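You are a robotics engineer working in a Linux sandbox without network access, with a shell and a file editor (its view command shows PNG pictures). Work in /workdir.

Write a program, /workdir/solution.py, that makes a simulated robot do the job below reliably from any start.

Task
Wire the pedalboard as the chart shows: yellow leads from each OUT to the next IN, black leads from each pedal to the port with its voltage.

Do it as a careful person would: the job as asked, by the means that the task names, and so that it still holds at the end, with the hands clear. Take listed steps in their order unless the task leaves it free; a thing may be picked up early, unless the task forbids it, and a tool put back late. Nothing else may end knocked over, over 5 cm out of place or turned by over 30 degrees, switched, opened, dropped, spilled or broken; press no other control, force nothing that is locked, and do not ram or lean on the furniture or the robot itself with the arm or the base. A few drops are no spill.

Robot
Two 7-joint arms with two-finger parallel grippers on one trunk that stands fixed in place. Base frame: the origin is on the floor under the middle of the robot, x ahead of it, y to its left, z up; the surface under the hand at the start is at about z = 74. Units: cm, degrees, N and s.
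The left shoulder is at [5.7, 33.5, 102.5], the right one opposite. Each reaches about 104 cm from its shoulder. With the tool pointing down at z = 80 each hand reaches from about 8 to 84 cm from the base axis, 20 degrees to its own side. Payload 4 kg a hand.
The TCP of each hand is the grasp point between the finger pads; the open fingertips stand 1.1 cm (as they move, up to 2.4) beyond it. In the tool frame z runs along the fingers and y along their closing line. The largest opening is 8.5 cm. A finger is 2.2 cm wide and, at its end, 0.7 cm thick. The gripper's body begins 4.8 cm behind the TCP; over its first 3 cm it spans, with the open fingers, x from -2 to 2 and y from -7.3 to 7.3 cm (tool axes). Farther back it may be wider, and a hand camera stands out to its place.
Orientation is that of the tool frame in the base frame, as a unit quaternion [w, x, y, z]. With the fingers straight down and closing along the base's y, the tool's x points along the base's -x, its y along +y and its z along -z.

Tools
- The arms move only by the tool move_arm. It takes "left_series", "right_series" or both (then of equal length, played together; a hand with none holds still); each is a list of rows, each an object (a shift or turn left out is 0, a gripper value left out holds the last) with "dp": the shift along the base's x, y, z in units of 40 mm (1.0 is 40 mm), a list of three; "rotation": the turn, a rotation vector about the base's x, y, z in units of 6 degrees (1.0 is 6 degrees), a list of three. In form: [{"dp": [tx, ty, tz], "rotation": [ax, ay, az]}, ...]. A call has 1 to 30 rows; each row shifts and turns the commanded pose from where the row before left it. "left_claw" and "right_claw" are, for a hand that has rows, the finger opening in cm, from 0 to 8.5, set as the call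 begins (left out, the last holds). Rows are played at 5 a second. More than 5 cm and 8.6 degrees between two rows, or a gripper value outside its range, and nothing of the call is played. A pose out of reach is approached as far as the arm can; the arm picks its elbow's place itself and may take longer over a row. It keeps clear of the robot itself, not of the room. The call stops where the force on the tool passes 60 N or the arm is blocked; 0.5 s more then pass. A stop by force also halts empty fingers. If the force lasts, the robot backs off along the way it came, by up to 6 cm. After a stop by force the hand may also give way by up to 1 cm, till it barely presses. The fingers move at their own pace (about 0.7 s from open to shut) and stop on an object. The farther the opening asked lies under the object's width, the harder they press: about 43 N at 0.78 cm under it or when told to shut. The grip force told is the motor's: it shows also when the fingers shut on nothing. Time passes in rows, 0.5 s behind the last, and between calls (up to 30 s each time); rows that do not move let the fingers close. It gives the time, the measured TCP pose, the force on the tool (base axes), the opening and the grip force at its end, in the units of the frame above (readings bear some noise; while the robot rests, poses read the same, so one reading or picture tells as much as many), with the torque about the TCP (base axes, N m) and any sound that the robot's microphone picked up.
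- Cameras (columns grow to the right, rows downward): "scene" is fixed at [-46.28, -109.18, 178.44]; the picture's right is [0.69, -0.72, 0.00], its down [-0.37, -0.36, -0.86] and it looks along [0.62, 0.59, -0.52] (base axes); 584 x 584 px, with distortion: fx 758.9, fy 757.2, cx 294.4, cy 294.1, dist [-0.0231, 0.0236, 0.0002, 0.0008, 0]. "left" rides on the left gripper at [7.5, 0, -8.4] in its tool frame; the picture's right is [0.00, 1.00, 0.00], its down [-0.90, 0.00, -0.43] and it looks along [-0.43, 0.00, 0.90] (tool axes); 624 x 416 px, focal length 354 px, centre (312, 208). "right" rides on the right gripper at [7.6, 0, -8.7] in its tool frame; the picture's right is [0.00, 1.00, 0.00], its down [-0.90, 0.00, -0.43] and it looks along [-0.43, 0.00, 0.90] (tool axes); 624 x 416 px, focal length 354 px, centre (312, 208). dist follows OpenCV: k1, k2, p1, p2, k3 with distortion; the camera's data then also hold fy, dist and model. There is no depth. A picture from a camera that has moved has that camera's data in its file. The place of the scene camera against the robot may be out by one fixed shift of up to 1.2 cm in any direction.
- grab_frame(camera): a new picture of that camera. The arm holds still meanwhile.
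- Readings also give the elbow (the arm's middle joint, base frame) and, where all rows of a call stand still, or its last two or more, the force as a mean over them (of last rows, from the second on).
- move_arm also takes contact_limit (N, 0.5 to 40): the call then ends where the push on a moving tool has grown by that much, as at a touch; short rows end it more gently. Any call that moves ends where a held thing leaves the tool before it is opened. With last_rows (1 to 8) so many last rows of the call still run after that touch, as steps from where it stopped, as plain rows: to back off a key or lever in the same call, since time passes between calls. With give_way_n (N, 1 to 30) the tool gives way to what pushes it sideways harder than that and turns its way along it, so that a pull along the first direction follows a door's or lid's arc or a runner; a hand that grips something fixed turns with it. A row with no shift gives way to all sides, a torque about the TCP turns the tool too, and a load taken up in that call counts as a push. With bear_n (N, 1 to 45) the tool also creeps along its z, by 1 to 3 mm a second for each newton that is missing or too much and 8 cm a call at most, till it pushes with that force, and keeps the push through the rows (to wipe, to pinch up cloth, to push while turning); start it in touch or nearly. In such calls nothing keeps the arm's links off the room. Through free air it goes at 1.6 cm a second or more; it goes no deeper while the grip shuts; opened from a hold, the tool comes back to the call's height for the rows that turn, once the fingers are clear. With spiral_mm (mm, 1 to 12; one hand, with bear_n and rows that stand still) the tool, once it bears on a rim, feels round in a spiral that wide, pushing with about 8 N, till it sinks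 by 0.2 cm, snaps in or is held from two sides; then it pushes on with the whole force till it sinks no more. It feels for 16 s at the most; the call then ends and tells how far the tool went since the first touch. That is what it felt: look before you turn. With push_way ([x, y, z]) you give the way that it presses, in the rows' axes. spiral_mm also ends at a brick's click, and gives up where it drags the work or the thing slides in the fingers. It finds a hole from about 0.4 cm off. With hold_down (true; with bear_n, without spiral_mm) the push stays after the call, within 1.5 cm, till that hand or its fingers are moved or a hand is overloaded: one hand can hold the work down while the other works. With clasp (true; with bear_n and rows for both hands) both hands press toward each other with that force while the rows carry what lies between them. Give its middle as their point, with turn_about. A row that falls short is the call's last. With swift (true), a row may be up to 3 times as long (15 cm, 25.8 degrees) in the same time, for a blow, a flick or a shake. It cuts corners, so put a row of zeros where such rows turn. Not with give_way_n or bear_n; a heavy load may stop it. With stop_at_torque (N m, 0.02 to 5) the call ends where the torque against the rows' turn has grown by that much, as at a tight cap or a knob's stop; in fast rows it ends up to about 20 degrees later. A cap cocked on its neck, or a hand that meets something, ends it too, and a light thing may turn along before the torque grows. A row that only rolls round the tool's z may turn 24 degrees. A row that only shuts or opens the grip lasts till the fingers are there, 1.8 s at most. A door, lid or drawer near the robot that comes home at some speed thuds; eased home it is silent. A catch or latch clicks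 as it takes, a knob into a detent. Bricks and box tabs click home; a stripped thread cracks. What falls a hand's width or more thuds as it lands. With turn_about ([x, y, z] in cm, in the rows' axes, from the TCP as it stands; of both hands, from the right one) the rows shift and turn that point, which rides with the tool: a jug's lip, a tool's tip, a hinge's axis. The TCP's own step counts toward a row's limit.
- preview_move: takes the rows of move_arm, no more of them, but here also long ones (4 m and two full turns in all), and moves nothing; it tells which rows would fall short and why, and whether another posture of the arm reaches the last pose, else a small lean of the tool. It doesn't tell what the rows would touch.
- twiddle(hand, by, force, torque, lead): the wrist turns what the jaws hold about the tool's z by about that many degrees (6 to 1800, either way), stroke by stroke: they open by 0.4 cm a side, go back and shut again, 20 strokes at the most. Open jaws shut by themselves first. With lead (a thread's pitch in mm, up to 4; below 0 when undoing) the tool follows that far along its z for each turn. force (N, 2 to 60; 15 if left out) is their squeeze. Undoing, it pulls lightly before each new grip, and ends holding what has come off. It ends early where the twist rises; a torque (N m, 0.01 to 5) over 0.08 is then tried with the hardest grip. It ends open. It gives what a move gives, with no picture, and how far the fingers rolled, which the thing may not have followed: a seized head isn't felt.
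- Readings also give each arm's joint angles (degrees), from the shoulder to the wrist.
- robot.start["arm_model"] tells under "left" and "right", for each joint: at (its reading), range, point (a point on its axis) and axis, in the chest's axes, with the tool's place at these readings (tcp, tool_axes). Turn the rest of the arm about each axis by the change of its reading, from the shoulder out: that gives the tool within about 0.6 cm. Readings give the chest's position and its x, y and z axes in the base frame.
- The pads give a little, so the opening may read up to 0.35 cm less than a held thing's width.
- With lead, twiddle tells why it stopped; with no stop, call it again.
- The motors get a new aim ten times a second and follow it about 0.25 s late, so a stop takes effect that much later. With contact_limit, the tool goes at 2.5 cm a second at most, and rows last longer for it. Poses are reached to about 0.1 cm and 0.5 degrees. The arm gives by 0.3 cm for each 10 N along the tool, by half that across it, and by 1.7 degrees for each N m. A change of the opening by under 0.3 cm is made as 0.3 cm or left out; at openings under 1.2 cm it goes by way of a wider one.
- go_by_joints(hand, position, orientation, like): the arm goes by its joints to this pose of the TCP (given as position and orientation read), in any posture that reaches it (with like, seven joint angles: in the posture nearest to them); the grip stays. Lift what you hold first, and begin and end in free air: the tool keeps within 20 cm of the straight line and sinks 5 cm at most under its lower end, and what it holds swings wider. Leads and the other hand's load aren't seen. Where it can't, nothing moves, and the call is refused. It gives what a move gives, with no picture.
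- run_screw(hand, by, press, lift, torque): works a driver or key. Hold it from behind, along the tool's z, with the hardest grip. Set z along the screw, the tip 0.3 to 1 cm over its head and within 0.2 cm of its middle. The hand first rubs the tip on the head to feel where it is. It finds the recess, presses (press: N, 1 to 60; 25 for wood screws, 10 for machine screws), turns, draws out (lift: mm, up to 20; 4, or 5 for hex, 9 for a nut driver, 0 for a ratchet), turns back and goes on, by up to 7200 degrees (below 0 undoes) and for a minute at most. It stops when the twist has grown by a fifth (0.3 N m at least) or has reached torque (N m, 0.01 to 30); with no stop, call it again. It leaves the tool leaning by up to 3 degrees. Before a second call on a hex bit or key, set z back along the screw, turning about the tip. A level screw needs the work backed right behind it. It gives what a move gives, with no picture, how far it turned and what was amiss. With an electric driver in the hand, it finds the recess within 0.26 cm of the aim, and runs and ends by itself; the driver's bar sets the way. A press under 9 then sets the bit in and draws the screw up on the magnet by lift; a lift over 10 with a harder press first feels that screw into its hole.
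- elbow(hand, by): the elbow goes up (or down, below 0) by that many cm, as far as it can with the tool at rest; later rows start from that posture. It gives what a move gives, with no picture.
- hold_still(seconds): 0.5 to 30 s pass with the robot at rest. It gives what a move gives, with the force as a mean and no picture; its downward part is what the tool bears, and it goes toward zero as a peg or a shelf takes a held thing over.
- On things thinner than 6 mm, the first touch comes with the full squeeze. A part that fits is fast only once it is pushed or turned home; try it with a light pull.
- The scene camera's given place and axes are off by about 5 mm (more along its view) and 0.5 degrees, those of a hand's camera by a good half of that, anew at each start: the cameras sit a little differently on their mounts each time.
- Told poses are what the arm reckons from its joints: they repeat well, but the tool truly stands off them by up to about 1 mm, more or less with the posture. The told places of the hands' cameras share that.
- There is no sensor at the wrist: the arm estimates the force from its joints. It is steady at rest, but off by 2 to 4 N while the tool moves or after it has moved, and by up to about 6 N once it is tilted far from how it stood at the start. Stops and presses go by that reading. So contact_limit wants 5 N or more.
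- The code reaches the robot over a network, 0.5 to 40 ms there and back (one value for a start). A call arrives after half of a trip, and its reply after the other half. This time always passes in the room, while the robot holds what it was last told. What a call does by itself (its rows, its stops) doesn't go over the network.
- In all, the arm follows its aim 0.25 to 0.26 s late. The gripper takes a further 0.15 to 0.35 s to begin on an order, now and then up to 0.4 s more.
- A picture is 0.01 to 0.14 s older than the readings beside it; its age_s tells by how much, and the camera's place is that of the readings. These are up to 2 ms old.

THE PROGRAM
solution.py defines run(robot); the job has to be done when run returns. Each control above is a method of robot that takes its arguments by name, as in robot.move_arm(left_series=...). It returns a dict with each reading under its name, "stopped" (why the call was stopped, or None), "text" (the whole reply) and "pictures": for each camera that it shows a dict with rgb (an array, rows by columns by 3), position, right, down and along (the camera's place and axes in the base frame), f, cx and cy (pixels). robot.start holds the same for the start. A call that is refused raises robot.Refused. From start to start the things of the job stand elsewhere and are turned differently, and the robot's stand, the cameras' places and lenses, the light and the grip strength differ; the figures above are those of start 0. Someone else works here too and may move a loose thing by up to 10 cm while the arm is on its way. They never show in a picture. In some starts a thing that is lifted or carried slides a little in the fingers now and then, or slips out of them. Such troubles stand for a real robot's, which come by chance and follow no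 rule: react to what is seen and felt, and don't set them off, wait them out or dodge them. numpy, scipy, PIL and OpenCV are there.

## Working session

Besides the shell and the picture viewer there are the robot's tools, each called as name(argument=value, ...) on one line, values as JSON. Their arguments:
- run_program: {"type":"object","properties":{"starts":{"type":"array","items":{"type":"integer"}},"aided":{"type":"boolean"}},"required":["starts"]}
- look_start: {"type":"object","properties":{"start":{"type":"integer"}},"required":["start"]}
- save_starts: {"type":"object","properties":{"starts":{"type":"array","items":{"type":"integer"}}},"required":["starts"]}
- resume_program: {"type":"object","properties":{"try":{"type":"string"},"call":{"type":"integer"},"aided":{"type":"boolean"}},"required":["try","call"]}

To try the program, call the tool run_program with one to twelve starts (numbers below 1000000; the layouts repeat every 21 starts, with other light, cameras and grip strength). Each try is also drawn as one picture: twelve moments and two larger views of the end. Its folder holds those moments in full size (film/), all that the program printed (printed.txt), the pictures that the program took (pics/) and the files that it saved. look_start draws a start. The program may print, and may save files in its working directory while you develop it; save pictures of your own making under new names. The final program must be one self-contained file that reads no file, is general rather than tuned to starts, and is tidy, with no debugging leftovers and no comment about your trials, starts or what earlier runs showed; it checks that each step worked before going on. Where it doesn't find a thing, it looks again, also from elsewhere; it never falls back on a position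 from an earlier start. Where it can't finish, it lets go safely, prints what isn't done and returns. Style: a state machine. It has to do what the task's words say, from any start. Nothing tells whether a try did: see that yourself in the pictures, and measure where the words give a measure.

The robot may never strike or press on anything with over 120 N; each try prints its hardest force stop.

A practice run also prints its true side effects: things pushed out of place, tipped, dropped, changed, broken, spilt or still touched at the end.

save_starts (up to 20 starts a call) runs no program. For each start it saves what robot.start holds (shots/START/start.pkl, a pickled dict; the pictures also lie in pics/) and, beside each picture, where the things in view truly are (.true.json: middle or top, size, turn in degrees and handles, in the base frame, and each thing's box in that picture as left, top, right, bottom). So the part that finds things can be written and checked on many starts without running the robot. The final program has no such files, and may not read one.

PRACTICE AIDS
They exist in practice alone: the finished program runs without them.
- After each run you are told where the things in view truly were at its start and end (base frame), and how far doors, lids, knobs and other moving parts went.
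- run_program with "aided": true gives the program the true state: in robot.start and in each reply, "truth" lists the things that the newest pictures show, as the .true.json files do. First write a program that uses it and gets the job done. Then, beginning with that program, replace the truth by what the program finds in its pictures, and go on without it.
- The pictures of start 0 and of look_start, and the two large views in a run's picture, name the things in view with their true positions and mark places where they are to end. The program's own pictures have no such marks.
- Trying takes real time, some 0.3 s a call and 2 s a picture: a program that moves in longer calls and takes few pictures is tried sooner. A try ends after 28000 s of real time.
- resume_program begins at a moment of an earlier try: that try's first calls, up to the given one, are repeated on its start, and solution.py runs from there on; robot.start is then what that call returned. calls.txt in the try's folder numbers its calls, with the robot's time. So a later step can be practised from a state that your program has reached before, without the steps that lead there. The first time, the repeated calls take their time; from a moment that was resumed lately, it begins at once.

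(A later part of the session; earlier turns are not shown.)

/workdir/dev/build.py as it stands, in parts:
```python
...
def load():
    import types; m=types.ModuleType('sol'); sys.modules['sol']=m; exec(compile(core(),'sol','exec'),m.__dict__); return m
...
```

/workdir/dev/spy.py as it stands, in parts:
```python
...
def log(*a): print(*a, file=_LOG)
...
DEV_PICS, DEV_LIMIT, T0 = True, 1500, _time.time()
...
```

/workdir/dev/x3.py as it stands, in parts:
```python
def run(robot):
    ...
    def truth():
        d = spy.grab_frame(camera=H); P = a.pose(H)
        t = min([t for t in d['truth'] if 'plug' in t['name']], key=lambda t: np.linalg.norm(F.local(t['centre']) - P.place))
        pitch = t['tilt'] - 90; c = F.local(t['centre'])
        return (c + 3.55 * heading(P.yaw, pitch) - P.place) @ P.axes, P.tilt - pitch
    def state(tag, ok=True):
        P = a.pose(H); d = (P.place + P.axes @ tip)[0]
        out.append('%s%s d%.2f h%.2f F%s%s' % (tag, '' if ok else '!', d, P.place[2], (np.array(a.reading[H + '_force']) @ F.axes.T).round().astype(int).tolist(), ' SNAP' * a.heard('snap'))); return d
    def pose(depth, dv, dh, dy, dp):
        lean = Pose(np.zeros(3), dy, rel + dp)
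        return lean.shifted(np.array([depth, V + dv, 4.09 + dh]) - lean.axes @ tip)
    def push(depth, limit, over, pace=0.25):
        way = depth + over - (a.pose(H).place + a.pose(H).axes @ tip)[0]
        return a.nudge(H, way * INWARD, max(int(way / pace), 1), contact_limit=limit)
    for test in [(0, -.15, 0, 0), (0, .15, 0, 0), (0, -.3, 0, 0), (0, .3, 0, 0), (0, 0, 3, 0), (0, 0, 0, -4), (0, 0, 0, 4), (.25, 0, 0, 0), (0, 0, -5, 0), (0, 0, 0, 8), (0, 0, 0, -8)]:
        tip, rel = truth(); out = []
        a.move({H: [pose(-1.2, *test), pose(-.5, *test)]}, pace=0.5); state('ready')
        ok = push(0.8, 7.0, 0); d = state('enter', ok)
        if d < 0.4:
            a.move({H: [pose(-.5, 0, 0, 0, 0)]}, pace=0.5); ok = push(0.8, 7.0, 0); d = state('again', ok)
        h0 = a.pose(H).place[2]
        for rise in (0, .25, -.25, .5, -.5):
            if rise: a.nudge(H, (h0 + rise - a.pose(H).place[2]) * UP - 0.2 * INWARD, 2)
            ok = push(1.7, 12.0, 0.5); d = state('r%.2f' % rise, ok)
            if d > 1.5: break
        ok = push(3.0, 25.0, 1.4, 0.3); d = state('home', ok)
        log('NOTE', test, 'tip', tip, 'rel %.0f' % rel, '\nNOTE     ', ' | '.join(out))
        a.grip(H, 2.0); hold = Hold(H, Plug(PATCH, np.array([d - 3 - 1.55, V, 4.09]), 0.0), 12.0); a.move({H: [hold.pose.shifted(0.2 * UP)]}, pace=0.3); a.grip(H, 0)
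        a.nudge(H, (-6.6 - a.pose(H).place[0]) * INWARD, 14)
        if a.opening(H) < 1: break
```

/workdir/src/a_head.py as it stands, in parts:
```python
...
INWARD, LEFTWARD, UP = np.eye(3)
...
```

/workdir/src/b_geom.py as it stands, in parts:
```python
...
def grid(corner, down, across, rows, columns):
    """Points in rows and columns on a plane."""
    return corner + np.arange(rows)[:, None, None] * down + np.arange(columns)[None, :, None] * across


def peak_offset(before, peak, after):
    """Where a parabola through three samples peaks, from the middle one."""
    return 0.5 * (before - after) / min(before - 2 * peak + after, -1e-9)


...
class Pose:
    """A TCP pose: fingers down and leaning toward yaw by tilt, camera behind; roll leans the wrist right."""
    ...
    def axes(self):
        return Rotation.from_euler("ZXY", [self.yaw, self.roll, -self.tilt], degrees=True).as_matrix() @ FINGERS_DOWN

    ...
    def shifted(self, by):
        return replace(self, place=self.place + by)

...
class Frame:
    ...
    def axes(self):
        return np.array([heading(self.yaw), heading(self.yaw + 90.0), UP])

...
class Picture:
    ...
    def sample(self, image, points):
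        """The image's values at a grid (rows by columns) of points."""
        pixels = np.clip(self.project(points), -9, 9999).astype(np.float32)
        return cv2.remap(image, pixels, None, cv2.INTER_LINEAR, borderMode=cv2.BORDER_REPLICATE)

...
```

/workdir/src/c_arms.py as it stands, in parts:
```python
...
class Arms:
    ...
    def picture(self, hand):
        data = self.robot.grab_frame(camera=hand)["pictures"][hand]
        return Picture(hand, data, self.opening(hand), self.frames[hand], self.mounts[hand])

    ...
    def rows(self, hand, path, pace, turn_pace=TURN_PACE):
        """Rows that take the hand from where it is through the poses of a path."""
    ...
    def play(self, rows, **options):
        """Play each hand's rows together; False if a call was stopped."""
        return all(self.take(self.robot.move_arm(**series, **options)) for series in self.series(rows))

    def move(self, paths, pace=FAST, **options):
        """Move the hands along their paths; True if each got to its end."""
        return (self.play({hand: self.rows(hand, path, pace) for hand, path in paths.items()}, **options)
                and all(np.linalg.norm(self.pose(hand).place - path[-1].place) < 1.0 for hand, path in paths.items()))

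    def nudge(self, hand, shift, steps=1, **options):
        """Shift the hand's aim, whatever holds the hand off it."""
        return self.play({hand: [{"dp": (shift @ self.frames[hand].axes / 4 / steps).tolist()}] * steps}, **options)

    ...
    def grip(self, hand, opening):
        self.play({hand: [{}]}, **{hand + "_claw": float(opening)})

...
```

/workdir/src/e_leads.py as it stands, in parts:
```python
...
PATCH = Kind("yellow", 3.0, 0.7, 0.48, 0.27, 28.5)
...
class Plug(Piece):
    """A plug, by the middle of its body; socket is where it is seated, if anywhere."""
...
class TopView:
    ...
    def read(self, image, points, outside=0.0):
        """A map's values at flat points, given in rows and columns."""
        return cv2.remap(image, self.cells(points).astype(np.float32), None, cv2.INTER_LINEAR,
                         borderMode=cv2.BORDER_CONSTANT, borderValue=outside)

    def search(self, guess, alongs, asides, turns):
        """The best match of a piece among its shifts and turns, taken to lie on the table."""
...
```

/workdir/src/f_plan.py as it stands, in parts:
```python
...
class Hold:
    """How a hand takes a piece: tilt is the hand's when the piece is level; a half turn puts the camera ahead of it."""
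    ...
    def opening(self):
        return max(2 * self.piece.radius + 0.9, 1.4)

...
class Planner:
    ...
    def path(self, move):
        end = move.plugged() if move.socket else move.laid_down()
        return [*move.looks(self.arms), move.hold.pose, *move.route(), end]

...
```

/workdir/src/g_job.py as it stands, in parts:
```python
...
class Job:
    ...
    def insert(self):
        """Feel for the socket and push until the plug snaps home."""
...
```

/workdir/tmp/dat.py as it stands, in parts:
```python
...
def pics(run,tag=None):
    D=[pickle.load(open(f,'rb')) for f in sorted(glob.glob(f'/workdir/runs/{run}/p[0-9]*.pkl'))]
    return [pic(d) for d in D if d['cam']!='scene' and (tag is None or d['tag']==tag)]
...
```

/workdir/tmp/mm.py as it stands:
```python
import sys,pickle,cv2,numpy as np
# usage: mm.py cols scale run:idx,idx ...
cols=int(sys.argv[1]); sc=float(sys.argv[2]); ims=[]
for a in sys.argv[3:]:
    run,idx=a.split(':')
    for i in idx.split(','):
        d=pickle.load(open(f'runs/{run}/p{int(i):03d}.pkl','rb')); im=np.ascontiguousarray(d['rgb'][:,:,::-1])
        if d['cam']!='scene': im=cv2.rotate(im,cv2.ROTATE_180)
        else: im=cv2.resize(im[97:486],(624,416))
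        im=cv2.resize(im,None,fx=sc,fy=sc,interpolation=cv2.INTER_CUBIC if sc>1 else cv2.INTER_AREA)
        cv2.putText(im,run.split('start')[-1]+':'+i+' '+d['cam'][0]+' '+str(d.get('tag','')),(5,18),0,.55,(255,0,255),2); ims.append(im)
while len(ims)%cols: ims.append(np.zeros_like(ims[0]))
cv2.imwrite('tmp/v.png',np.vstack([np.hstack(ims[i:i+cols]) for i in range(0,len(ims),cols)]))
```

resume_program(try="009_start9", call=77, aided=true)

```text
start 9: the program ran to its end; ended at 324 s after 146 calls; force stops 0; side effects: pb lead b is still touched; picture: runs/012_start9/film.png
truly, at the start (base frame, cm): patch lead middle [55.2, 28.3, 74.4]; patch plug middle [54.6, 45.6, 74.7], turned 2.0 degrees; patch plug middle [55.7, 11.0, 74.7], turned 2.0 degrees; patch lead middle [59.1, 22.9, 74.4]; patch plug middle [59.1, 40.3, 74.7], turned 0.0 degrees; patch plug middle [59.1, 5.5, 74.7], turned 0.0 degrees; patch lead middle [65.6, 22.3, 74.4]; patch plug middle [68.3, 39.4, 74.7], turned -9.0 degrees; patch plug middle [62.9, 5.2, 74.7], turned -9.0 degrees; power lead middle [64.0, -30.9, 74.4]; power plug middle [68.1, -12.8, 74.5], turned -11.0 degrees; power plug middle [60.3, -49.2, 74.5], turned -11.0 degrees; power lead middle [56.9, -15.4, 74.3]; power plug middle [53.8, 2.8, 74.6], turned 10.0 degrees; power plug middle [60.1, -33.8, 74.6], turned 10.0 degrees; power lead middle [64.4, -23.4, 74.3]
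truly, at the end (base frame, cm): patch lead middle [54.7, 27.8, 74.5]; patch plug middle [54.3, 45.2, 74.7], turned 1.0 degrees; patch plug middle [55.7, 10.5, 74.7], turned 8.0 degrees; patch lead middle [55.0, 1.5, 76.2]; patch plug middle [56.6, 17.4, 74.8], turned -17.0 degrees; patch plug middle [65.5, -7.9, 78.0], turned 90.0 degrees; patch lead middle [55.3, -40.3, 74.4]; patch plug middle [60.0, -23.7, 74.7], turned -19.0 degrees; patch plug middle [52.7, -57.5, 74.7], turned -6.0 degrees; power lead middle [62.7, -31.0, 74.4]; power plug middle [67.6, -13.4, 74.6], turned -24.0 degrees; power plug middle [60.2, -49.3, 74.6], turned -11.0 degrees; power lead middle [56.6, -15.5, 74.3]; power plug middle [53.7, 2.8, 74.6], turned 10.0 degrees; power plug middle [60.1, -33.8, 74.6], turned 13.0 degrees; power lead middle [60.9, -34.6, 74.4]
```

```bash
cd /workdir && grep NOTE runs/012_start9/log.txt | cut -c6- | sed 's/\([^ ]\)  */\1 /g; s/\[ /[/g; s/, /,/g'
```

```text
(0,-0.15,0,0) tip [-4.75 0.02 3.03] rel 12 
     ready d-0.60 h5.82 F[0,-1,0] | enter d0.91 h5.89 F[-2,-2,0] | r0.00! d1.26 h5.93 F[-2,-1,-1] | r0.25 d1.90 h6.07 F[-8,1,-1] | home! d3.14 h6.13 F[-7,3,0] SNAP
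(0,0.15,0,0) tip [-4.7 -0.05 2.77] rel 12 
     ready d-0.54 h5.97 F[1,-3,-1] | enter d0.72 h5.81 F[-2,-1,-3] | r0.00 d1.92 h5.83 F[-11,1,0] | home! d3.11 h5.80 F[-5,-3,-2] SNAP
(0,-0.3,0,0) tip [-4.53 0.03 3.21] rel 13 
     ready d-0.45 h5.84 F[0,-1,0] | enter! d0.14 h5.86 F[-1,0,1] | again d0.79 h6.17 F[-3,-2,0] | r0.00 d1.87 h6.17 F[-6,0,2] | home! d3.12 h6.16 F[-3,-2,2] SNAP
(0,0.3,0,0) tip [-4.76 0.01 3.01] rel 12 
     ready d-0.59 h6.32 F[0,-1,0] | enter! d0.22 h6.27 F[-3,-2,-2] | again d0.81 h6.02 F[-2,-2,0] | r0.00 d1.91 h6.03 F[-6,0,3] | home! d3.12 h6.00 F[-3,0,2] SNAP
(0,0,3,0) tip [-4.67 0.01 2.99] rel 12 
     ready d-0.62 h6.00 F[-1,1,1] | enter d0.86 h6.01 F[-1,0,0] | r0.00! d1.18 h6.01 F[-2,1,1] | r0.25! d1.09 h6.11 F[-1,-1,-2] | r-0.25! d1.18 h6.04 F[-4,0,2] | r0.50! d1.02 h6.17 F[-2,0,-3] | r-0.50! d1.13 h6.01 F[-2,1,2] | home! d1.18 h5.96 F[-4,3,3]
(0,0,0,-4) tip [-4.58 0.01 2.67] rel 11 
     ready d-0.50 h6.14 F[0,0,1] | enter d0.77 h6.14 F[-2,-2,-2] | r0.00! d1.08 h6.14 F[-2,-2,0] | r0.25! d1.08 h6.19 F[-1,-2,-3] | r-0.25! d1.10 h6.13 F[-2,-2,-2] | r0.50! d1.09 h6.21 F[-2,0,-3] | r-0.50! d1.09 h6.16 F[-4,-1,-1] | home! d1.10 h6.13 F[-4,-2,0]
(0,0,0,4) tip [-4.63 0.01 2.81] rel 7 
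     ready d-0.55 h5.92 F[-1,0,3] | enter d0.82 h6.00 F[-1,-1,4] | r0.00! d1.12 h6.06 F[-1,-2,3] | r0.25! d1.31 h6.19 F[-1,-1,2] | r-0.25! d1.29 h6.10 F[0,-2,2] | r0.50 d1.83 h6.51 F[-11,1,2] | home d3.17 h6.40 F[-31,9,6] SNAP
(0.25,0,0,0) tip [-4.04 -0. 3.12] rel 14 
     ready d-0.56 h6.12 F[0,0,2] | enter d0.76 h6.12 F[-2,-4,0] | r0.00 d1.94 h6.16 F[-7,-2,2] | home! d3.15 h6.14 F[-4,-3,1] SNAP
(0,0,-5,0) tip [-4.54 -0.02 3.04] rel 12 
     ready d-0.46 h6.13 F[-2,-1,2] | enter d0.75 h6.08 F[-2,0,0] | r0.00! d1.08 h6.04 F[-2,-1,0] | r0.25! d1.08 h6.27 F[-1,-2,-3] | r-0.25! d1.09 h6.05 F[-3,-1,1] | r0.50! d1.08 h6.27 F[0,-1,-2] | r-0.50! d1.08 h6.18 F[-1,-1,0] | home! d1.16 h6.18 F[-4,0,0]
(0,0,0,8) tip [-4.54 0.03 2.78] rel 8 
     ready d-0.54 h5.51 F[0,0,1] | enter! d0.51 h5.56 F[-2,-1,0] | r0.00! d0.82 h5.57 F[-2,-2,-1] | r0.25! d0.84 h5.64 F[-1,-2,1] | r-0.25! d0.84 h5.62 F[0,-1,3] | r0.50! d0.86 h5.69 F[-1,-2,0] | r-0.50! d0.85 h5.64 F[-1,0,0] | home! d0.90 h5.66 F[-1,-1,2]
(0,0,0,-8) tip [-4.57 0. 2.86] rel 6 
     ready d-0.63 h7.11 F[-1,-1,0] | enter d-0.62 h7.14 F[-1,-1,0] | again d0.85 h6.45 F[-1,1,1] | r0.00 d1.86 h6.49 F[-9,-1,3] | home d3.08 h6.44 F[-18,2,4] SNAP
```

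```bash
cd /workdir && python3 - <<'E'
s=open('dev/x3.py').read()
s=s.replace("""        h0 = a.pose(H).place[2]
        for rise in (0, .25, -.25, .5, -.5):
            if rise: a.nudge(H, (h0 + rise - a.pose(H).place[2]) * UP - 0.2 * INWARD, 2)
            ok = push(1.7, 12.0, 0.5); d = state('r%.2f' % rise, ok)
""","""        P0 = a.pose(H); T0 = P0.place + P0.axes @ tip
        for dy, dp in ((0, 0), (0, -3), (0, 3), (2.5, 0), (-2.5, 0), (0, -6), (0, 6)):
            if dy or dp:
                lean = Pose(np.zeros(3), P0.yaw + dy, P0.tilt + dp); a.move({H: [lean.shifted(T0 - lean.axes @ tip)]}, pace=0.3)
            ok = push(1.7, 12.0, 0.5); d = state('a%g,%g' % (dy, dp), ok)
""").replace("[(0, -.15, 0, 0), (0, .15, 0, 0), (0, -.3, 0, 0), (0, .3, 0, 0), (0, 0, 3, 0), (0, 0, 0, -4), (0, 0, 0, 4), (.25, 0, 0, 0), (0, 0, -5, 0), (0, 0, 0, 8), (0, 0, 0, -8)]",
"[(0, -.2, 0, 0), (0, .2, 0, 0), (0, 0, 1.5, 0), (0, 0, 3, 0), (0, 0, 0, -2), (0, 0, 0, 2), (0, 0, 0, -4), (0, 0, 0, 4), (.2, -.15, 0, 2), (-.2, .1, -1, -2), (0, 0, 0, 7), (0, 0, 0, -7)]").replace("'%s%s d%.2f h%.2f F%s%s' % (tag, '' if ok else '!', d, P.place[2], (np.array(a.reading[H + '_force']) @ F.axes.T).round().astype(int).tolist(),","'%s%s d%.2f h%.2f%s' % (tag, '' if ok else '!', d, P.place[2],")
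open('dev/x4.py','w').write(s)
E
python3 dev/resume.py 009_start9 2 dev/x4.py
```

```text
survey call 65
```

resume_program(try="009_start9", call=77, aided=true)

```text
start 9: the program ran to its end; ended at 382 s after 187 calls; force stops 0; side effects: pb lead b is still touched; picture: runs/013_start9/film.png
truly, at the start (base frame, cm): patch lead middle [55.2, 28.3, 74.4]; patch plug middle [54.6, 45.6, 74.7], turned 2.0 degrees; patch plug middle [55.7, 11.0, 74.7], turned 2.0 degrees; patch lead middle [59.1, 22.9, 74.4]; patch plug middle [59.1, 40.3, 74.7], turned 0.0 degrees; patch plug middle [59.1, 5.5, 74.7], turned 0.0 degrees; patch lead middle [65.6, 22.3, 74.4]; patch plug middle [68.3, 39.4, 74.7], turned -9.0 degrees; patch plug middle [62.9, 5.2, 74.7], turned -9.0 degrees; power lead middle [64.0, -30.9, 74.4]; power plug middle [68.1, -12.8, 74.5], turned -11.0 degrees; power plug middle [60.3, -49.2, 74.5], turned -11.0 degrees; power lead middle [56.9, -15.4, 74.3]; power plug middle [53.8, 2.8, 74.6], turned 10.0 degrees; power plug middle [60.1, -33.8, 74.6], turned 10.0 degrees; power lead middle [64.4, -23.4, 74.3]
truly, at the end (base frame, cm): patch lead middle [54.6, 27.1, 74.4]; patch plug middle [54.7, 44.5, 74.7], turned -2.0 degrees; patch plug middle [56.9, 9.9, 74.7], turned 15.0 degrees; patch lead middle [55.6, 1.5, 76.0]; patch plug middle [56.9, 17.6, 74.8], turned -15.0 degrees; patch plug middle [65.8, -8.1, 78.2], turned 90.0 degrees; patch lead middle [55.3, -40.3, 74.4]; patch plug middle [60.0, -23.7, 74.7], turned -19.0 degrees; patch plug middle [52.7, -57.5, 74.7], turned -6.0 degrees; power lead middle [62.7, -31.0, 74.4]; power plug middle [67.6, -13.4, 74.6], turned -24.0 degrees; power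 plug middle [60.2, -49.3, 74.6], turned -11.0 degrees; power lead middle [56.6, -15.5, 74.3]; power plug middle [53.6, 2.8, 74.6], turned 10.0 degrees; power plug middle [60.0, -33.8, 74.6], turned 13.0 degrees; power lead middle [60.9, -34.6, 74.4]
```

```bash
cd /workdir && grep NOTE runs/013_start9/log.txt | cut -c6- | sed 's/\([^ ]\)  */\1 /g; s/\[ /[/g; s/, /,/g'; grep -E "#23[5-9] " runs/009_start4/log.txt | cut -c1-120; ls runs/009_start4/s0*
```

```text
(0,-0.2,0,0) tip [-4.75 0.02 3.03] rel 12 
     ready d-0.58 h5.81 | enter d0.88 h5.84 | a0,0! d1.10 h5.81 | a0,-3 d1.82 h6.11 | home d3.15 h6.19 SNAP
(0,0.2,0,0) tip [-4.05 0.01 2.95] rel 13 
     ready d-0.56 h6.23 | enter d0.75 h6.08 | a0,0! d1.19 h6.16 | a0,-3! d1.17 h6.25 | a0,3 d1.82 h6.04 | home! d3.10 h6.01 SNAP
(0,0,1.5,0) tip [-4.62 0.03 2.92] rel 12 
     ready d-0.57 h5.91 | enter d0.78 h5.94 | a0,0! d1.48 h5.90 | a0,-3! d1.18 h6.13 | a0,3! d1.19 h5.72 | a2.5,0! d1.08 h5.92 | a-2.5,0 d1.91 h5.95 | home d3.16 h6.00 SNAP
(0,0,3,0) tip [-4.04 -0.04 2.82] rel 13 
     ready d-0.53 h5.95 | enter d0.80 h5.92 | a0,0! d1.28 h5.97 | a0,-3! d1.00 h6.13 | a0,3! d1.08 h5.78 | a2.5,0! d0.97 h5.90 | a-2.5,0 d1.86 h5.93 | home! d3.06 h5.93 SNAP
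(0,0,0,-2) tip [-4.62 0.02 2.87] rel 13 
     ready d-0.55 h5.98 | enter d0.80 h6.07 | a0,0! d1.26 h6.06 | a0,-3 d1.25 h6.23 | a0,3 d1.68 h5.76 | home! d2.30 h5.85
(0,0,0,2) tip [-4.68 0. 2.83] rel 11 
     ready d-0.53 h5.88 | enter d0.79 h5.86 | a0,0! d1.34 h5.87 | a0,-3 d1.87 h6.06 | home d3.09 h6.03 SNAP
(0,0,0,-4) tip [-4.08 0.03 2.79] rel 13 
     ready d-0.50 h6.13 | enter d0.78 h6.17 | a0,0! d1.03 h6.20 | a0,-3! d0.97 h6.31 | a0,3! d1.38 h5.95 | a2.5,0! d0.98 h6.13 | a-2.5,0! d1.00 h6.14 | a0,-6! d0.99 h6.39 | a0,6! d1.01 h5.61 | home! d1.17 h5.62
(0,0,0,4) tip [-4.56 0.03 2.96] rel 7 
     ready d-0.56 h6.10 | enter! d0.43 h6.08 | a0,0! d1.06 h6.13 | a0,-3! d1.31 h6.32 | a0,3 d1.15 h6.22 | a2.5,0! d1.17 h6.17 | a-2.5,0! d0.94 h6.09 | a0,-6 d1.97 h6.59 | home d2.90 h6.55
(0.2,-0.15,0,2) tip [-4.16 0. 2.91] rel 13 
     ready d-0.57 h5.60 | enter! d0.20 h5.68 | again d0.72 h5.98 | a0,0 d1.88 h6.00 | home! d3.12 h5.99 SNAP
(-0.2,0.1,-1,-2) tip [-4.6 -0.01 2.84] rel 12 
     ready d-0.56 h6.15 | enter! d0.21 h6.13 | again d0.78 h5.93 | a0,0 d1.83 h5.93 | home d3.09 h5.96 SNAP
(0,0,0,7) tip [-4.05 0. 2.8 ] rel 14 
     ready d-0.59 h5.27 | enter! d0.78 h5.35 | a0,0! d0.81 h5.35 | a0,-3! d1.02 h5.60 | a0,3! d0.96 h5.34 | a2.5,0! d0.96 h5.49 | a-2.5,0! d0.96 h5.53 | a0,-6! d1.26 h5.99 | a0,6! d1.10 h5.34 | home! d1.11 h5.36
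(0,0,0,-7) tip [-4.41 0.02 2.97] rel 9 
     ready d-0.51 h6.92 | enter d0.75 h6.87 | a0,0! d0.75 h6.91 | a0,-3 d0.76 h6.92 | a0,3! d0.98 h6.67 | a2.5,0! d0.95 h6.78 | a-2.5,0! d0.95 h6.76 | a0,-6 d0.96 h6.78 | a0,6 d1.79 h6.51 | home! d3.12 h6.45 SNAP
   #235 t=382.1 move l[-16.65 5.54 2.67] [93 13 0] op1.12 F[3 -1 1] q[24 68 -43 60 -132 -79 -158]   ["left joints allow 
   #236 pic 68 left CARRY 
   #237 t=386.6 move l[-4.54 24.88 5.93] [0 12 0] op1.12 F[0 -2 0] q[-13 64 -61 80 -111 -62 -59]   ["left joints allow a
   #238 pic 69 left INSERT 
   #239 t=387.6 move l[-3.64 24.96 5.99] [0 12 0] op1.12 F[1 -2 0] q[-13 65 -61 78 -112 -63 -57]   ["left joints allow a
runs/009_start4/s000.pkl
runs/009_start4/s001.pkl
runs/009_start4/s002.pkl
runs/009_start4/s003.pkl
runs/009_start4/s004.pkl
runs/009_start4/s005.pkl
runs/009_start4/s006.pkl
runs/009_start4/s007.pkl
runs/009_start4/s008.pkl
runs/009_start4/s009.pkl
runs/009_start4/s010.pkl
```

```bash
cd /workdir && python3 - <<'E'
s=open('dev/x4.py').read()
i=s.index("        P0 = a.pose(H); T0"); j=s.index("        ok = push(3.0, 25.0")
s=s[:i]+"""        ok = push(1.7, 14.0, 0.6); d = state('push', ok)
        for amp in (2.5, 4.5, 6.5, 8.5):
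            if d > 1.6: break
            P0 = a.pose(H); T0 = P0.place + P0.axes @ tip; path = []
            for dy, dp in ((0, -1), (1, -.5), (1, .5), (0, 1), (-1, .5), (-1, -.5), (0, -1), (0, 0)):
                lean = Pose(np.zeros(3), P0.yaw + 1.5 * dy, P0.tilt + amp * dp); path.append(lean.shifted(T0 - lean.axes @ tip))
            ok = a.play({H: a.rows(H, path, 1.0, 2.6)}, bear_n=11.0, push_way=F.axes[0].tolist()); d = state('w%g' % amp, ok)
"""+s[j:]
s=s.replace("log('NOTE', test, 'tip', tip, 'rel %.0f' % rel,","t2, r2 = truth(); log('NOTE', test, 'tip', tip, 'rel %.0f' % rel, 'after', t2, '%.0f' % r2,")
s=s.replace("(.2, -.15, 0, 2), (-.2, .1, -1, -2)","(.1, -.1, 0, 2), (-.1, .1, -1, -2)").replace("a.nudge(H, (-6.6 - a.pose(H).place[0]) * INWARD, 14)","a.nudge(H, (-6.6 - a.pose(H).place[0]) * INWARD, 8)")
s=s.replace("        a.grip(H, 2.0); hold","        a.grip(H, 2.0); a.nudge(H, -0.5 * INWARD); hold")
open('dev/x5.py','w').write(s)
E
python3 dev/resume.py 009_start9 2 dev/x5.py
```

```text
survey call 65
```

resume_program(try="009_start9", call=77, aided=true)

```text
start 9: the program ran to its end; ended at 324 s after 151 calls; force stops 0; side effects: pb lead b is still touched; picture: runs/014_start9/film.png
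truly, at the start (base frame, cm): patch lead middle [55.2, 28.3, 74.4]; patch plug middle [54.6, 45.6, 74.7], turned 2.0 degrees; patch plug middle [55.7, 11.0, 74.7], turned 2.0 degrees; patch lead middle [59.1, 22.9, 74.4]; patch plug middle [59.1, 40.3, 74.7], turned 0.0 degrees; patch plug middle [59.1, 5.5, 74.7], turned 0.0 degrees; patch lead middle [65.6, 22.3, 74.4]; patch plug middle [68.3, 39.4, 74.7], turned -9.0 degrees; patch plug middle [62.9, 5.2, 74.7], turned -9.0 degrees; power lead middle [64.0, -30.9, 74.4]; power plug middle [68.1, -12.8, 74.5], turned -11.0 degrees; power plug middle [60.3, -49.2, 74.5], turned -11.0 degrees; power lead middle [56.9, -15.4, 74.3]; power plug middle [53.8, 2.8, 74.6], turned 10.0 degrees; power plug middle [60.1, -33.8, 74.6], turned 10.0 degrees; power lead middle [64.4, -23.4, 74.3]
truly, at the end (base frame, cm): patch lead middle [54.7, 27.3, 74.3]; patch plug middle [54.8, 44.6, 74.7], turned -1.0 degrees; patch plug middle [57.0, 10.1, 74.7], turned 16.0 degrees; patch lead middle [55.6, 1.6, 75.7]; patch plug middle [57.0, 17.7, 74.8], turned -16.0 degrees; patch plug middle [65.8, -8.1, 77.8], turned 89.0 degrees; patch lead middle [55.3, -40.3, 74.4]; patch plug middle [60.0, -23.7, 74.7], turned -19.0 degrees; patch plug middle [52.7, -57.5, 74.7], turned -6.0 degrees; power lead middle [62.7, -31.0, 74.4]; power plug middle [67.6, -13.4, 74.6], turned -24.0 degrees; power plug middle [60.2, -49.3, 74.6], turned -11.0 degrees; power lead middle [56.5, -15.6, 74.3]; power plug middle [53.5, 2.8, 74.6], turned 10.0 degrees; power plug middle [59.9, -33.9, 74.6], turned 13.0 degrees; power lead middle [60.9, -34.6, 74.4]
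```

```bash
cd /workdir && grep NOTE runs/014_start9/log.txt | cut -c6- | sed 's/\([^ ]\)  */\1 /g; s/\[ /[/g; s/, /,/g'
```

```text
(0,-0.2,0,0) tip [-4.75 0.02 3.03] rel 12 after [-4.69 0.02 2.86] 9 
     ready d-0.58 h5.81 | enter d0.88 h5.84 | push! d1.11 h5.81 | w2.5 d1.28 h5.91 | w4.5 d1.95 h6.04 | home! d2.15 h6.12
(0,0.2,0,0) tip [-4.71 0.05 3.02] rel 11 after [-4.67 0.06 2.92] 9 
     ready d-0.51 h6.31 | enter d0.77 h6.29 | push d1.88 h6.24 | home d3.21 h6.19 SNAP
(0,0,1.5,0) tip [-4.05 0.01 2.97] rel 13 after [-4.11 0.02 2.88] 11 
     ready d-0.57 h5.96 | enter! d0.38 h6.04 | again d0.76 h6.03 | push d1.94 h6.05 | home d3.13 h6.09 SNAP
(0,0,3,0) tip [-3.99 -0.04 2.97] rel 13 after [-4.07 -0. 2.79] 11 
     ready d-0.60 h6.04 | enter d0.83 h6.01 | push! d1.30 h6.02 | w2.5 d1.75 h6.02 | home! d1.83 h5.99
(0,0,0,-2) tip [-4.69 -0.04 2.95] rel 10 after [-4.66 0.04 2.81] 8 
     ready d-0.60 h6.28 | enter d0.79 h6.28 | push! d1.63 h6.28 | home d3.10 h6.23 SNAP
(0,0,0,2) tip [-4.61 -0.05 2.91] rel 12 after [-4.62 0.01 2.88] 12 
     ready d-0.53 h5.80 | enter d0.80 h5.79 | push! d1.48 h5.80 | w2.5 d1.93 h5.84 | home! d3.06 h5.88 SNAP
(0,0,0,-4) tip [-4.72 0.03 2.85] rel 11 after [-4.74 -0.01 2.37] 5 
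     ready d-0.51 h6.33 | enter d0.80 h6.38 | push! d1.05 h6.40 | w2.5 d1.32 h6.20 | w4.5 d1.87 h6.20 | home d1.87 h6.21
(0,0,0,4) tip [-4.71 -0. 2.89] rel 11 after [-4.58 0.02 3.01] 12 
     ready d-0.56 h5.56 | enter d0.88 h5.70 | push! d1.16 h5.72 | w2.5 d1.58 h5.79 | w4.5 d1.99 h5.83 | home! d2.15 h5.86
(0.1,-0.1,0,2) tip [-4.67 -0.05 2.89] rel 11 after [-4.63 0.01 2.82] 11 
     ready d-0.52 h5.79 | enter d0.81 h5.82 | push! d1.36 h5.83 | w2.5 d1.94 h5.93 | home! d3.12 h5.91 SNAP
(-0.1,0.1,-1,-2) tip [-4.66 0.02 2.92] rel 12 after [-4.71 0.03 2.76] 9 
     ready d-0.55 h6.24 | enter d0.86 h6.20 | push d1.72 h6.18 | home d3.14 h6.10 SNAP
(0,0,0,7) tip [-4. -0.03 2.96] rel 13 after [-3.93 0.04 3.21] 17 
     ready d-0.57 h5.47 | enter d0.78 h5.57 | push! d0.86 h5.61 | w2.5 d1.00 h5.64 | w4.5 d1.53 h5.85 | w6.5 d1.96 h5.84 | home! d2.15 h5.87
(0,0,0,-7) tip [-4.58 0.03 2.98] rel 12 after [-4.68 -0.01 2.77] 8 
     ready d-0.55 h6.60 | enter d0.80 h6.63 | push! d0.83 h6.62 | w2.5 d0.98 h6.47 | w4.5 d0.95 h6.59 | w6.5 d0.95 h6.59 | w8.5 d0.95 h6.59 | home d0.95 h6.59
```

```bash
cd /workdir && python3 - <<'E'
import pickle,glob
for r in sorted(glob.glob('runs/*')):
    g=set()
    for f in glob.glob(r+'/p[0-9]*.pkl'):
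        d=pickle.load(open(f,'rb'))
        if isinstance(d,dict) and 'reading' in d:
            g|={round(d['reading'].get(h+'_grasp_force',0)) for h in('left','right')}
    if g-{0}: print(r,sorted(g))
E
python3 tmp/mm.py 3 0.8 009_start4:69,70,59,38,45,52
```

```text
runs/009_start1 [0, 34, 35]
runs/009_start4 [0, 32, 33]
runs/009_start6 [0, 30, 31]
runs/009_start9 [0, 42, 43]
runs/010_start9 [0, 42, 43]
runs/011_start9 [0, 32, 42, 43]
runs/012_start9 [0, 42, 43]
runs/013_start9 [0, 42, 43]
runs/014_start9 [0, 42, 43, 44]
```

View /workdir/tmp/v.png

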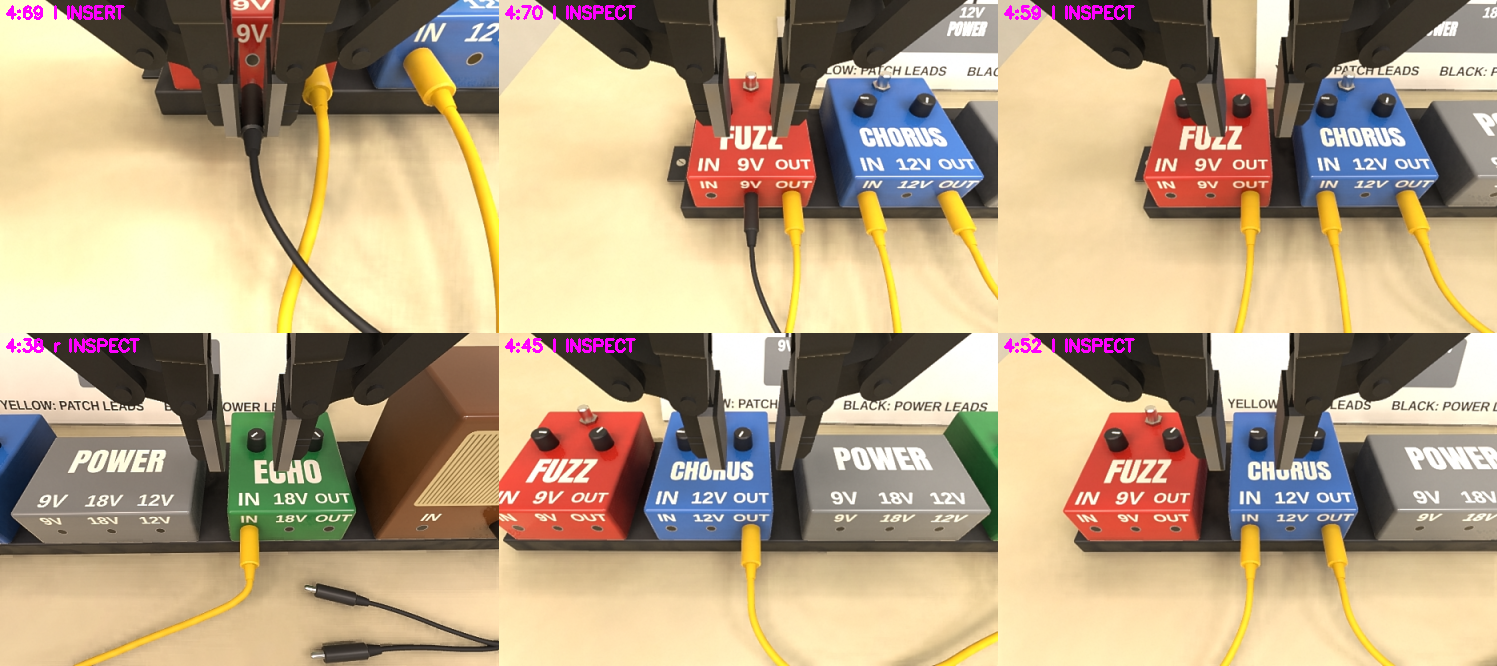

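```bash
cd /workdir && python3 - <<'E'
s=open('dev/x4.py').read()
i=s.index("        P0 = a.pose(H); T0"); j=s.index("        log('NOTE', test")
s=s[:i]+"""        ok = push(1.7, 14.0, 0.6); d = state('push', ok)
        a.grip(H, 2.0); t1, r1 = truth(); P = a.pose(H); out.append('free d%.2f p%.0f' % ((P.place + P.axes @ t1)[0], P.tilt - r1))
        hold = Hold(H, Plug(PATCH, np.array([d - 3 - 1.55 - 2.75, V, 4.09]), 0.0), 12.0); a.move({H: [hold.pose.shifted(0.1 * UP)]}, pace=1.0); a.grip(H, 0)
        tip, rel = truth(); out.append('op%.2f p%.0f' % (a.opening(H), a.pose(H).tilt - rel)); state('behind')
        ok = push(3.0, 28.0, 1.8, 0.3); d = state('home', ok); tip, rel = truth(); d = state('true op%.2f' % a.opening(H))
"""+s[j:]
s=s.replace("[(0, -.2, 0, 0), (0, .2, 0, 0), (0, 0, 1.5, 0), (0, 0, 3, 0), (0, 0, 0, -2), (0, 0, 0, 2), (0, 0, 0, -4), (0, 0, 0, 4), (.2, -.15, 0, 2), (-.2, .1, -1, -2), (0, 0, 0, 7), (0, 0, 0, -7)]","[(0, 0, 0, 0), (0, -.2, 0, 0), (0, 0, 3, 0), (0, 0, 0, -2), (0, 0, 0, 2), (0, 0, 0, -4), (0, 0, 0, 4), (0, 0, 0, 7)]").replace("a.nudge(H, (-6.6 - a.pose(H).place[0]) * INWARD, 14)","a.nudge(H, (-6.6 - a.pose(H).place[0]) * INWARD, 8)")
open('dev/x6.py','w').write(s)
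E
python3 dev/resume.py 009_start9 2 dev/x6.py
```

```text
survey call 65
```

resume_program(try="009_start9", call=77, aided=true)

```text
start 9: the program ran to its end; ended at 267 s after 123 calls; force stops 0; side effects: pb lead b is still touched; picture: runs/015_start9/film.png
truly, at the start (base frame, cm): patch lead middle [55.2, 28.3, 74.4]; patch plug middle [54.6, 45.6, 74.7], turned 2.0 degrees; patch plug middle [55.7, 11.0, 74.7], turned 2.0 degrees; patch lead middle [59.1, 22.9, 74.4]; patch plug middle [59.1, 40.3, 74.7], turned 0.0 degrees; patch plug middle [59.1, 5.5, 74.7], turned 0.0 degrees; patch lead middle [65.6, 22.3, 74.4]; patch plug middle [68.3, 39.4, 74.7], turned -9.0 degrees; patch plug middle [62.9, 5.2, 74.7], turned -9.0 degrees; power lead middle [64.0, -30.9, 74.4]; power plug middle [68.1, -12.8, 74.5], turned -11.0 degrees; power plug middle [60.3, -49.2, 74.5], turned -11.0 degrees; power lead middle [56.9, -15.4, 74.3]; power plug middle [53.8, 2.8, 74.6], turned 10.0 degrees; power plug middle [60.1, -33.8, 74.6], turned 10.0 degrees; power lead middle [64.4, -23.4, 74.3]
truly, at the end (base frame, cm): patch lead middle [54.7, 27.4, 74.4]; patch plug middle [54.6, 44.8, 74.7], turned 0.0 degrees; patch plug middle [56.6, 10.2, 74.7], turned 13.0 degrees; patch lead middle [55.7, 1.6, 75.3]; patch plug middle [56.9, 17.7, 74.8], turned -17.0 degrees; patch plug middle [65.9, -8.1, 77.8], turned 89.0 degrees; patch lead middle [55.3, -40.3, 74.4]; patch plug middle [60.0, -23.7, 74.7], turned -19.0 degrees; patch plug middle [52.7, -57.5, 74.7], turned -6.0 degrees; power lead middle [62.7, -31.0, 74.4]; power plug middle [67.6, -13.4, 74.6], turned -24.0 degrees; power plug middle [60.2, -49.3, 74.6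], turned -11.0 degrees; power lead middle [56.5, -15.6, 74.3]; power plug middle [52.5, 2.6, 74.6], turned 17.0 degrees; power plug middle [60.0, -33.8, 74.6], turned 13.0 degrees; power lead middle [60.9, -34.6, 74.4]
```

```bash
cd /workdir && grep NOTE runs/015_start9/log.txt | cut -c6- | sed 's/\([^ ]\)  */\1 /g; s/\[ /[/g; s/, /,/g'
```

```text
(0,0,0,0) tip [-7.23 0.1 2.99] rel 10 
     ready d-0.57 h6.05 | enter d0.82 h6.01 | push d1.91 h6.03 | free d1.96 p0 | op0.81 p0 | behind d1.96 h5.74 | home! d1.96 h5.73 | true op0.81 d1.96 h5.73
(0,-0.2,0,0) tip [-7.22 0.06 3.03] rel 10 
     ready d-0.62 h5.89 | enter! d0.25 h5.88 | again d0.75 h5.98 | push d1.91 h6.06 | free d1.96 p0 | op0.81 p0 | behind d1.96 h5.72 | home! d2.05 h5.70 | true op0.81 d2.06 h5.70
(0,0,3,0) tip [-7.28 0.08 3.43] rel 8 
     ready d-0.55 h5.98 | enter d0.84 h5.97 | push! d1.43 h5.96 | free d1.36 p1 | op0.52 p2 | behind d1.36 h6.04 | home! d1.55 h6.15 | true op0.41 d1.46 h6.15
(0,0,0,-2) tip [-6.83 0.05 3.02] rel 10 
     ready d-0.52 h6.06 | enter d0.71 h5.94 | push d1.74 h5.95 | free d1.76 p0 | op1.41 p1 | behind d1.76 h5.82 | home! d2.01 h5.85 | true op1.41 d1.96 h5.85
(0,0,0,2) tip [-6.82 -0.04 2.89] rel 9 
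     ready d-0.45 h5.76 | enter d0.70 h5.78 | push d1.86 h5.86 | free d1.86 p1 | op1.37 p1 | behind d1.86 h5.78 | home! d2.04 h5.74 | true op1.37 d1.86 h5.74
(0,0,0,-4) tip [-7.15 0.02 3.11] rel 3 
     ready d-0.52 h6.35 | enter d0.81 h6.40 | push! d1.05 h6.38 | free d0.95 p5 | op0.00 p6 | behind d0.94 h5.92 | home! d1.14 h5.91 | true op0.00 d0.94 h5.91
(0,0,0,4) tip [-7.33 0.16 3.24] rel 5 
     ready d-0.55 h5.90 | enter d0.87 h5.96 | push! d1.08 h5.98 | free d1.05 p5 | op0.37 p5 | behind d1.05 h5.89 | home! d1.18 h5.98 | true op0.37 d1.05 h5.98
(0,0,0,7) tip [-7.14 0.06 2.97] rel 1 
     ready d-0.67 h5.43 | enter d0.83 h5.57 | push! d0.90 h5.56 | free d0.84 p6 | op0.00 p6 | behind d0.84 h5.88 | home! d1.05 h5.77 | true op0.00 d0.82 h5.77
```

```bash
cd /workdir && grep -v NOTE runs/015_start9/log.txt | sed -n 2,16p | cut -c1-330 | sed 's/ q\[[^]]*\]//'; python3 tmp/mm.py 3 0.8 015_start9:1,2,3,9,10,11
```

```text
   #2 pic 0 left  
   #3 t=122.2 move l[-5.85 -9.22 6.05] [0 12 0] op1.41 F[0 -2 0]   
   #4 t=123.7 move l[-4.46 -9.26 6.01] [0 12 0] op1.41 F[-2 -1 0] {'contact_limit': 7.0}  
   #5 t=125.2 move l[-3.35 -9.27 6.03] [0 11 0] op1.41 F[-9 2 1] {'contact_limit': 14.0}  
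   #6 t=127.0 move l[-3.35 -9.27 6.04] [0 11 0] op1.96 F[-1 -1 -1]   
   #7 pic 1 left  
   #8 t=128.9 move l[-5.65 -9.37 5.77] [0 13 0] op1.96 F[0 -1 -1]   
   #9 t=130.2 move l[-5.75 -9.35 5.74] [0 13 0] op0.81 F[-4 0 -1]   
   #10 pic 2 left  
   #11 t=132.0 move l[-5.7 -9.37 5.73] [0 11 1] op0.81 F[-6 2 0] {'contact_limit': 28.0} STOP stopped in row 6 (left hand): the force on the tool changed by as much as was asked; the commanded pose now lies on the row's line, as far along  
   #12 pic 3 left  
   #13 t=133.6 move l[-5.7 -9.35 5.73] [0 11 1] op2.00 F[-1 -1 -2]   
   #14 t=136.0 move l[-3.17 -9.32 5.94] [0 12 0] op2.00 F[-1 -2 1]   
   #15 t=137.5 move l[-3.19 -9.28 5.92] [0 12 0] op1.41 F[-1 -2 0]   
   #16 t=139.6 move l[-6.52 -9.32 6.04] [0 12 0] op1.41 F[1 0 -1]   
```

View /workdir/tmp/v.png

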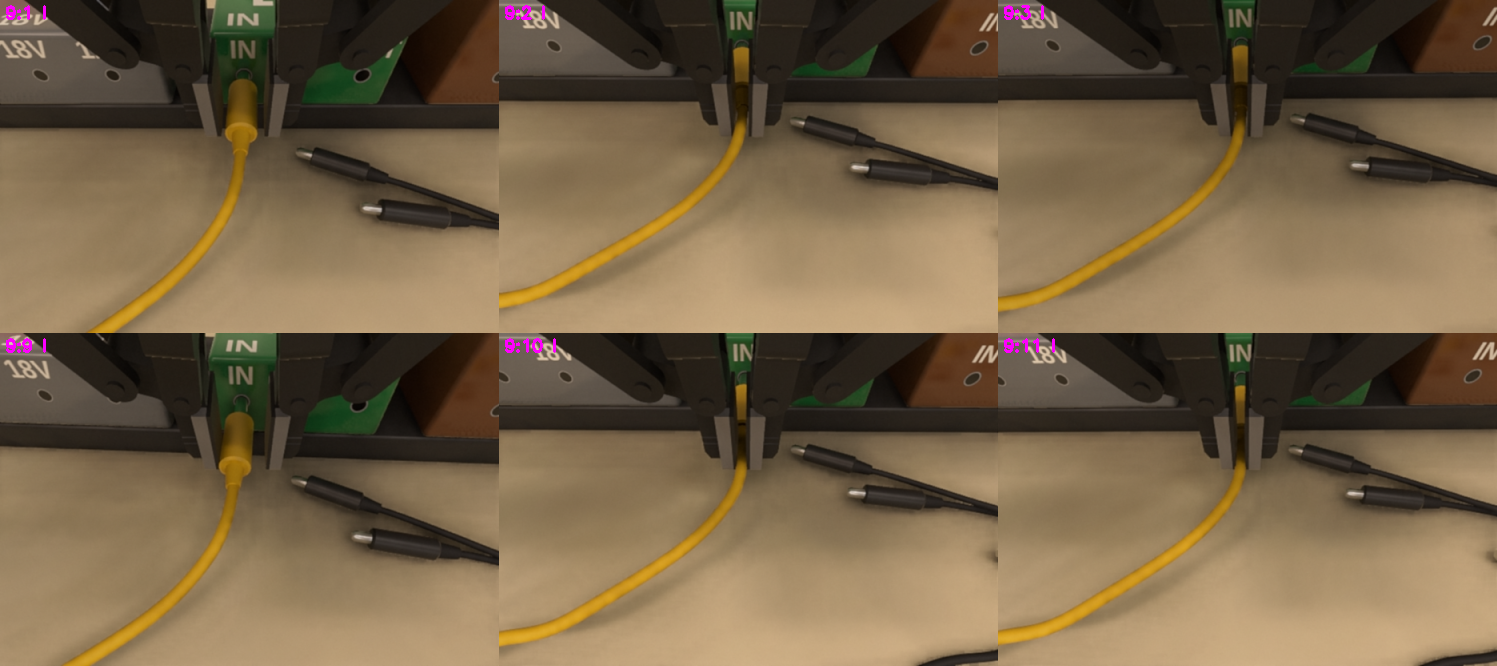

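```bash
cd /workdir && cat > tmp/t_aim.py <<'E'
import sys; sys.path.insert(0,'tmp')
from dat import *
import re
def spot(picture,mouth):
    C=S.FACE_CELL; pts=S.grid(mouth+18*C*(S.UP+S.LEFTWARD),-C*S.UP,-C*S.LEFTWARD,37,37)
    value=picture.sample(picture.rgb,pts).max(-1)
    radius=np.hypot(*np.mgrid[-8:9,-8:9])*C
    T=np.clip((radius-0.33)/0.1+.5,0,1).astype(np.float32)
    disc=np.pad(cv2.matchTemplate(value,T,cv2.TM_CCOEFF_NORMED),8)
    r,c=np.unravel_index(disc.argmax(),disc.shape)
    return pts[r,c]-C*S.peak_offset(*disc[r-1:r+2,c])*S.UP-C*S.peak_offset(*disc[r,c-1:c+2])*S.LEFTWARD,disc.max(),picture.sample(picture.rgb,pts)
ims=[]
for run in sys.argv[1:]:
    D=pickle.load(open(f'runs/{run}/s000.pkl','rb')); L=open(f'runs/{run}/log.txt').read().split('\n')
    for p in pics(run,'INSERT'):
        v=min((v for l,v in D['sockets'].values()),key=lambda v:abs(v-p.eye[1]))
        q,m,im=spot(p,np.array([0,v,4.1])); ims.append(cv2.resize(im.astype(np.uint8)[:,:,::-1],None,fx=3,fy=3))
        nxt=[l for l in L if re.match(r'\s+#%d '%(p.d['call']+2),l)][0]
        print(run[-2:],p.hand[0],'v %.2f'%v,'dv %.2f dh %.2f m %.2f'%(q[1]-v,q[2]-4.1,m),'after: dv %.2f'%(float(re.search(r'\[\s*\S+\s+(\S+)',nxt)[1])-v))
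cv2.imwrite('tmp/v.png',np.hstack(ims))
E
python3 tmp/t_aim.py 009_start4 009_start9 009_start6 009_start1
```

```text
t4 l v -11.63 dv -0.01 dh 0.02 m 0.95 after: dv -0.13
t4 r v -11.63 dv -0.00 dh -0.01 m 0.89 after: dv 0.05
t4 l v 9.80 dv 0.02 dh 0.05 m 0.94 after: dv -0.05
t4 l v 16.00 dv 0.01 dh 0.03 m 0.93 after: dv -0.01
t4 l v 21.80 dv 0.02 dh -0.02 m 0.93 after: dv -0.04
t4 l v 24.90 dv -0.01 dh 0.01 m 0.97 after: dv -0.05
t9 l v -9.08 dv -0.08 dh -0.05 m 0.93 after: dv -0.13
t9 l v 12.23 dv -0.01 dh -0.02 m 0.96 after: dv -0.06
t9 l v 12.23 dv 0.01 dh -0.05 m 0.98 after: dv -0.09
t9 l v 18.43 dv 0.04 dh -0.07 m 0.96 after: dv 0.01
t9 l v 24.17 dv 0.02 dh -0.09 m 0.94 after: dv 0.01
t6 l v 0.63 dv -0.05 dh -0.00 m 0.97 after: dv 0.09
t6 l v 0.63 dv -0.03 dh -0.01 m 0.95 after: dv 0.10
t6 l v 21.98 dv 0.04 dh -0.00 m 0.96 after: dv 0.16
t6 l v 28.18 dv 0.00 dh 0.01 m 0.98 after: dv 0.17
t1 r v -11.77 dv -0.04 dh -0.03 m 0.90 after: dv -0.15
```

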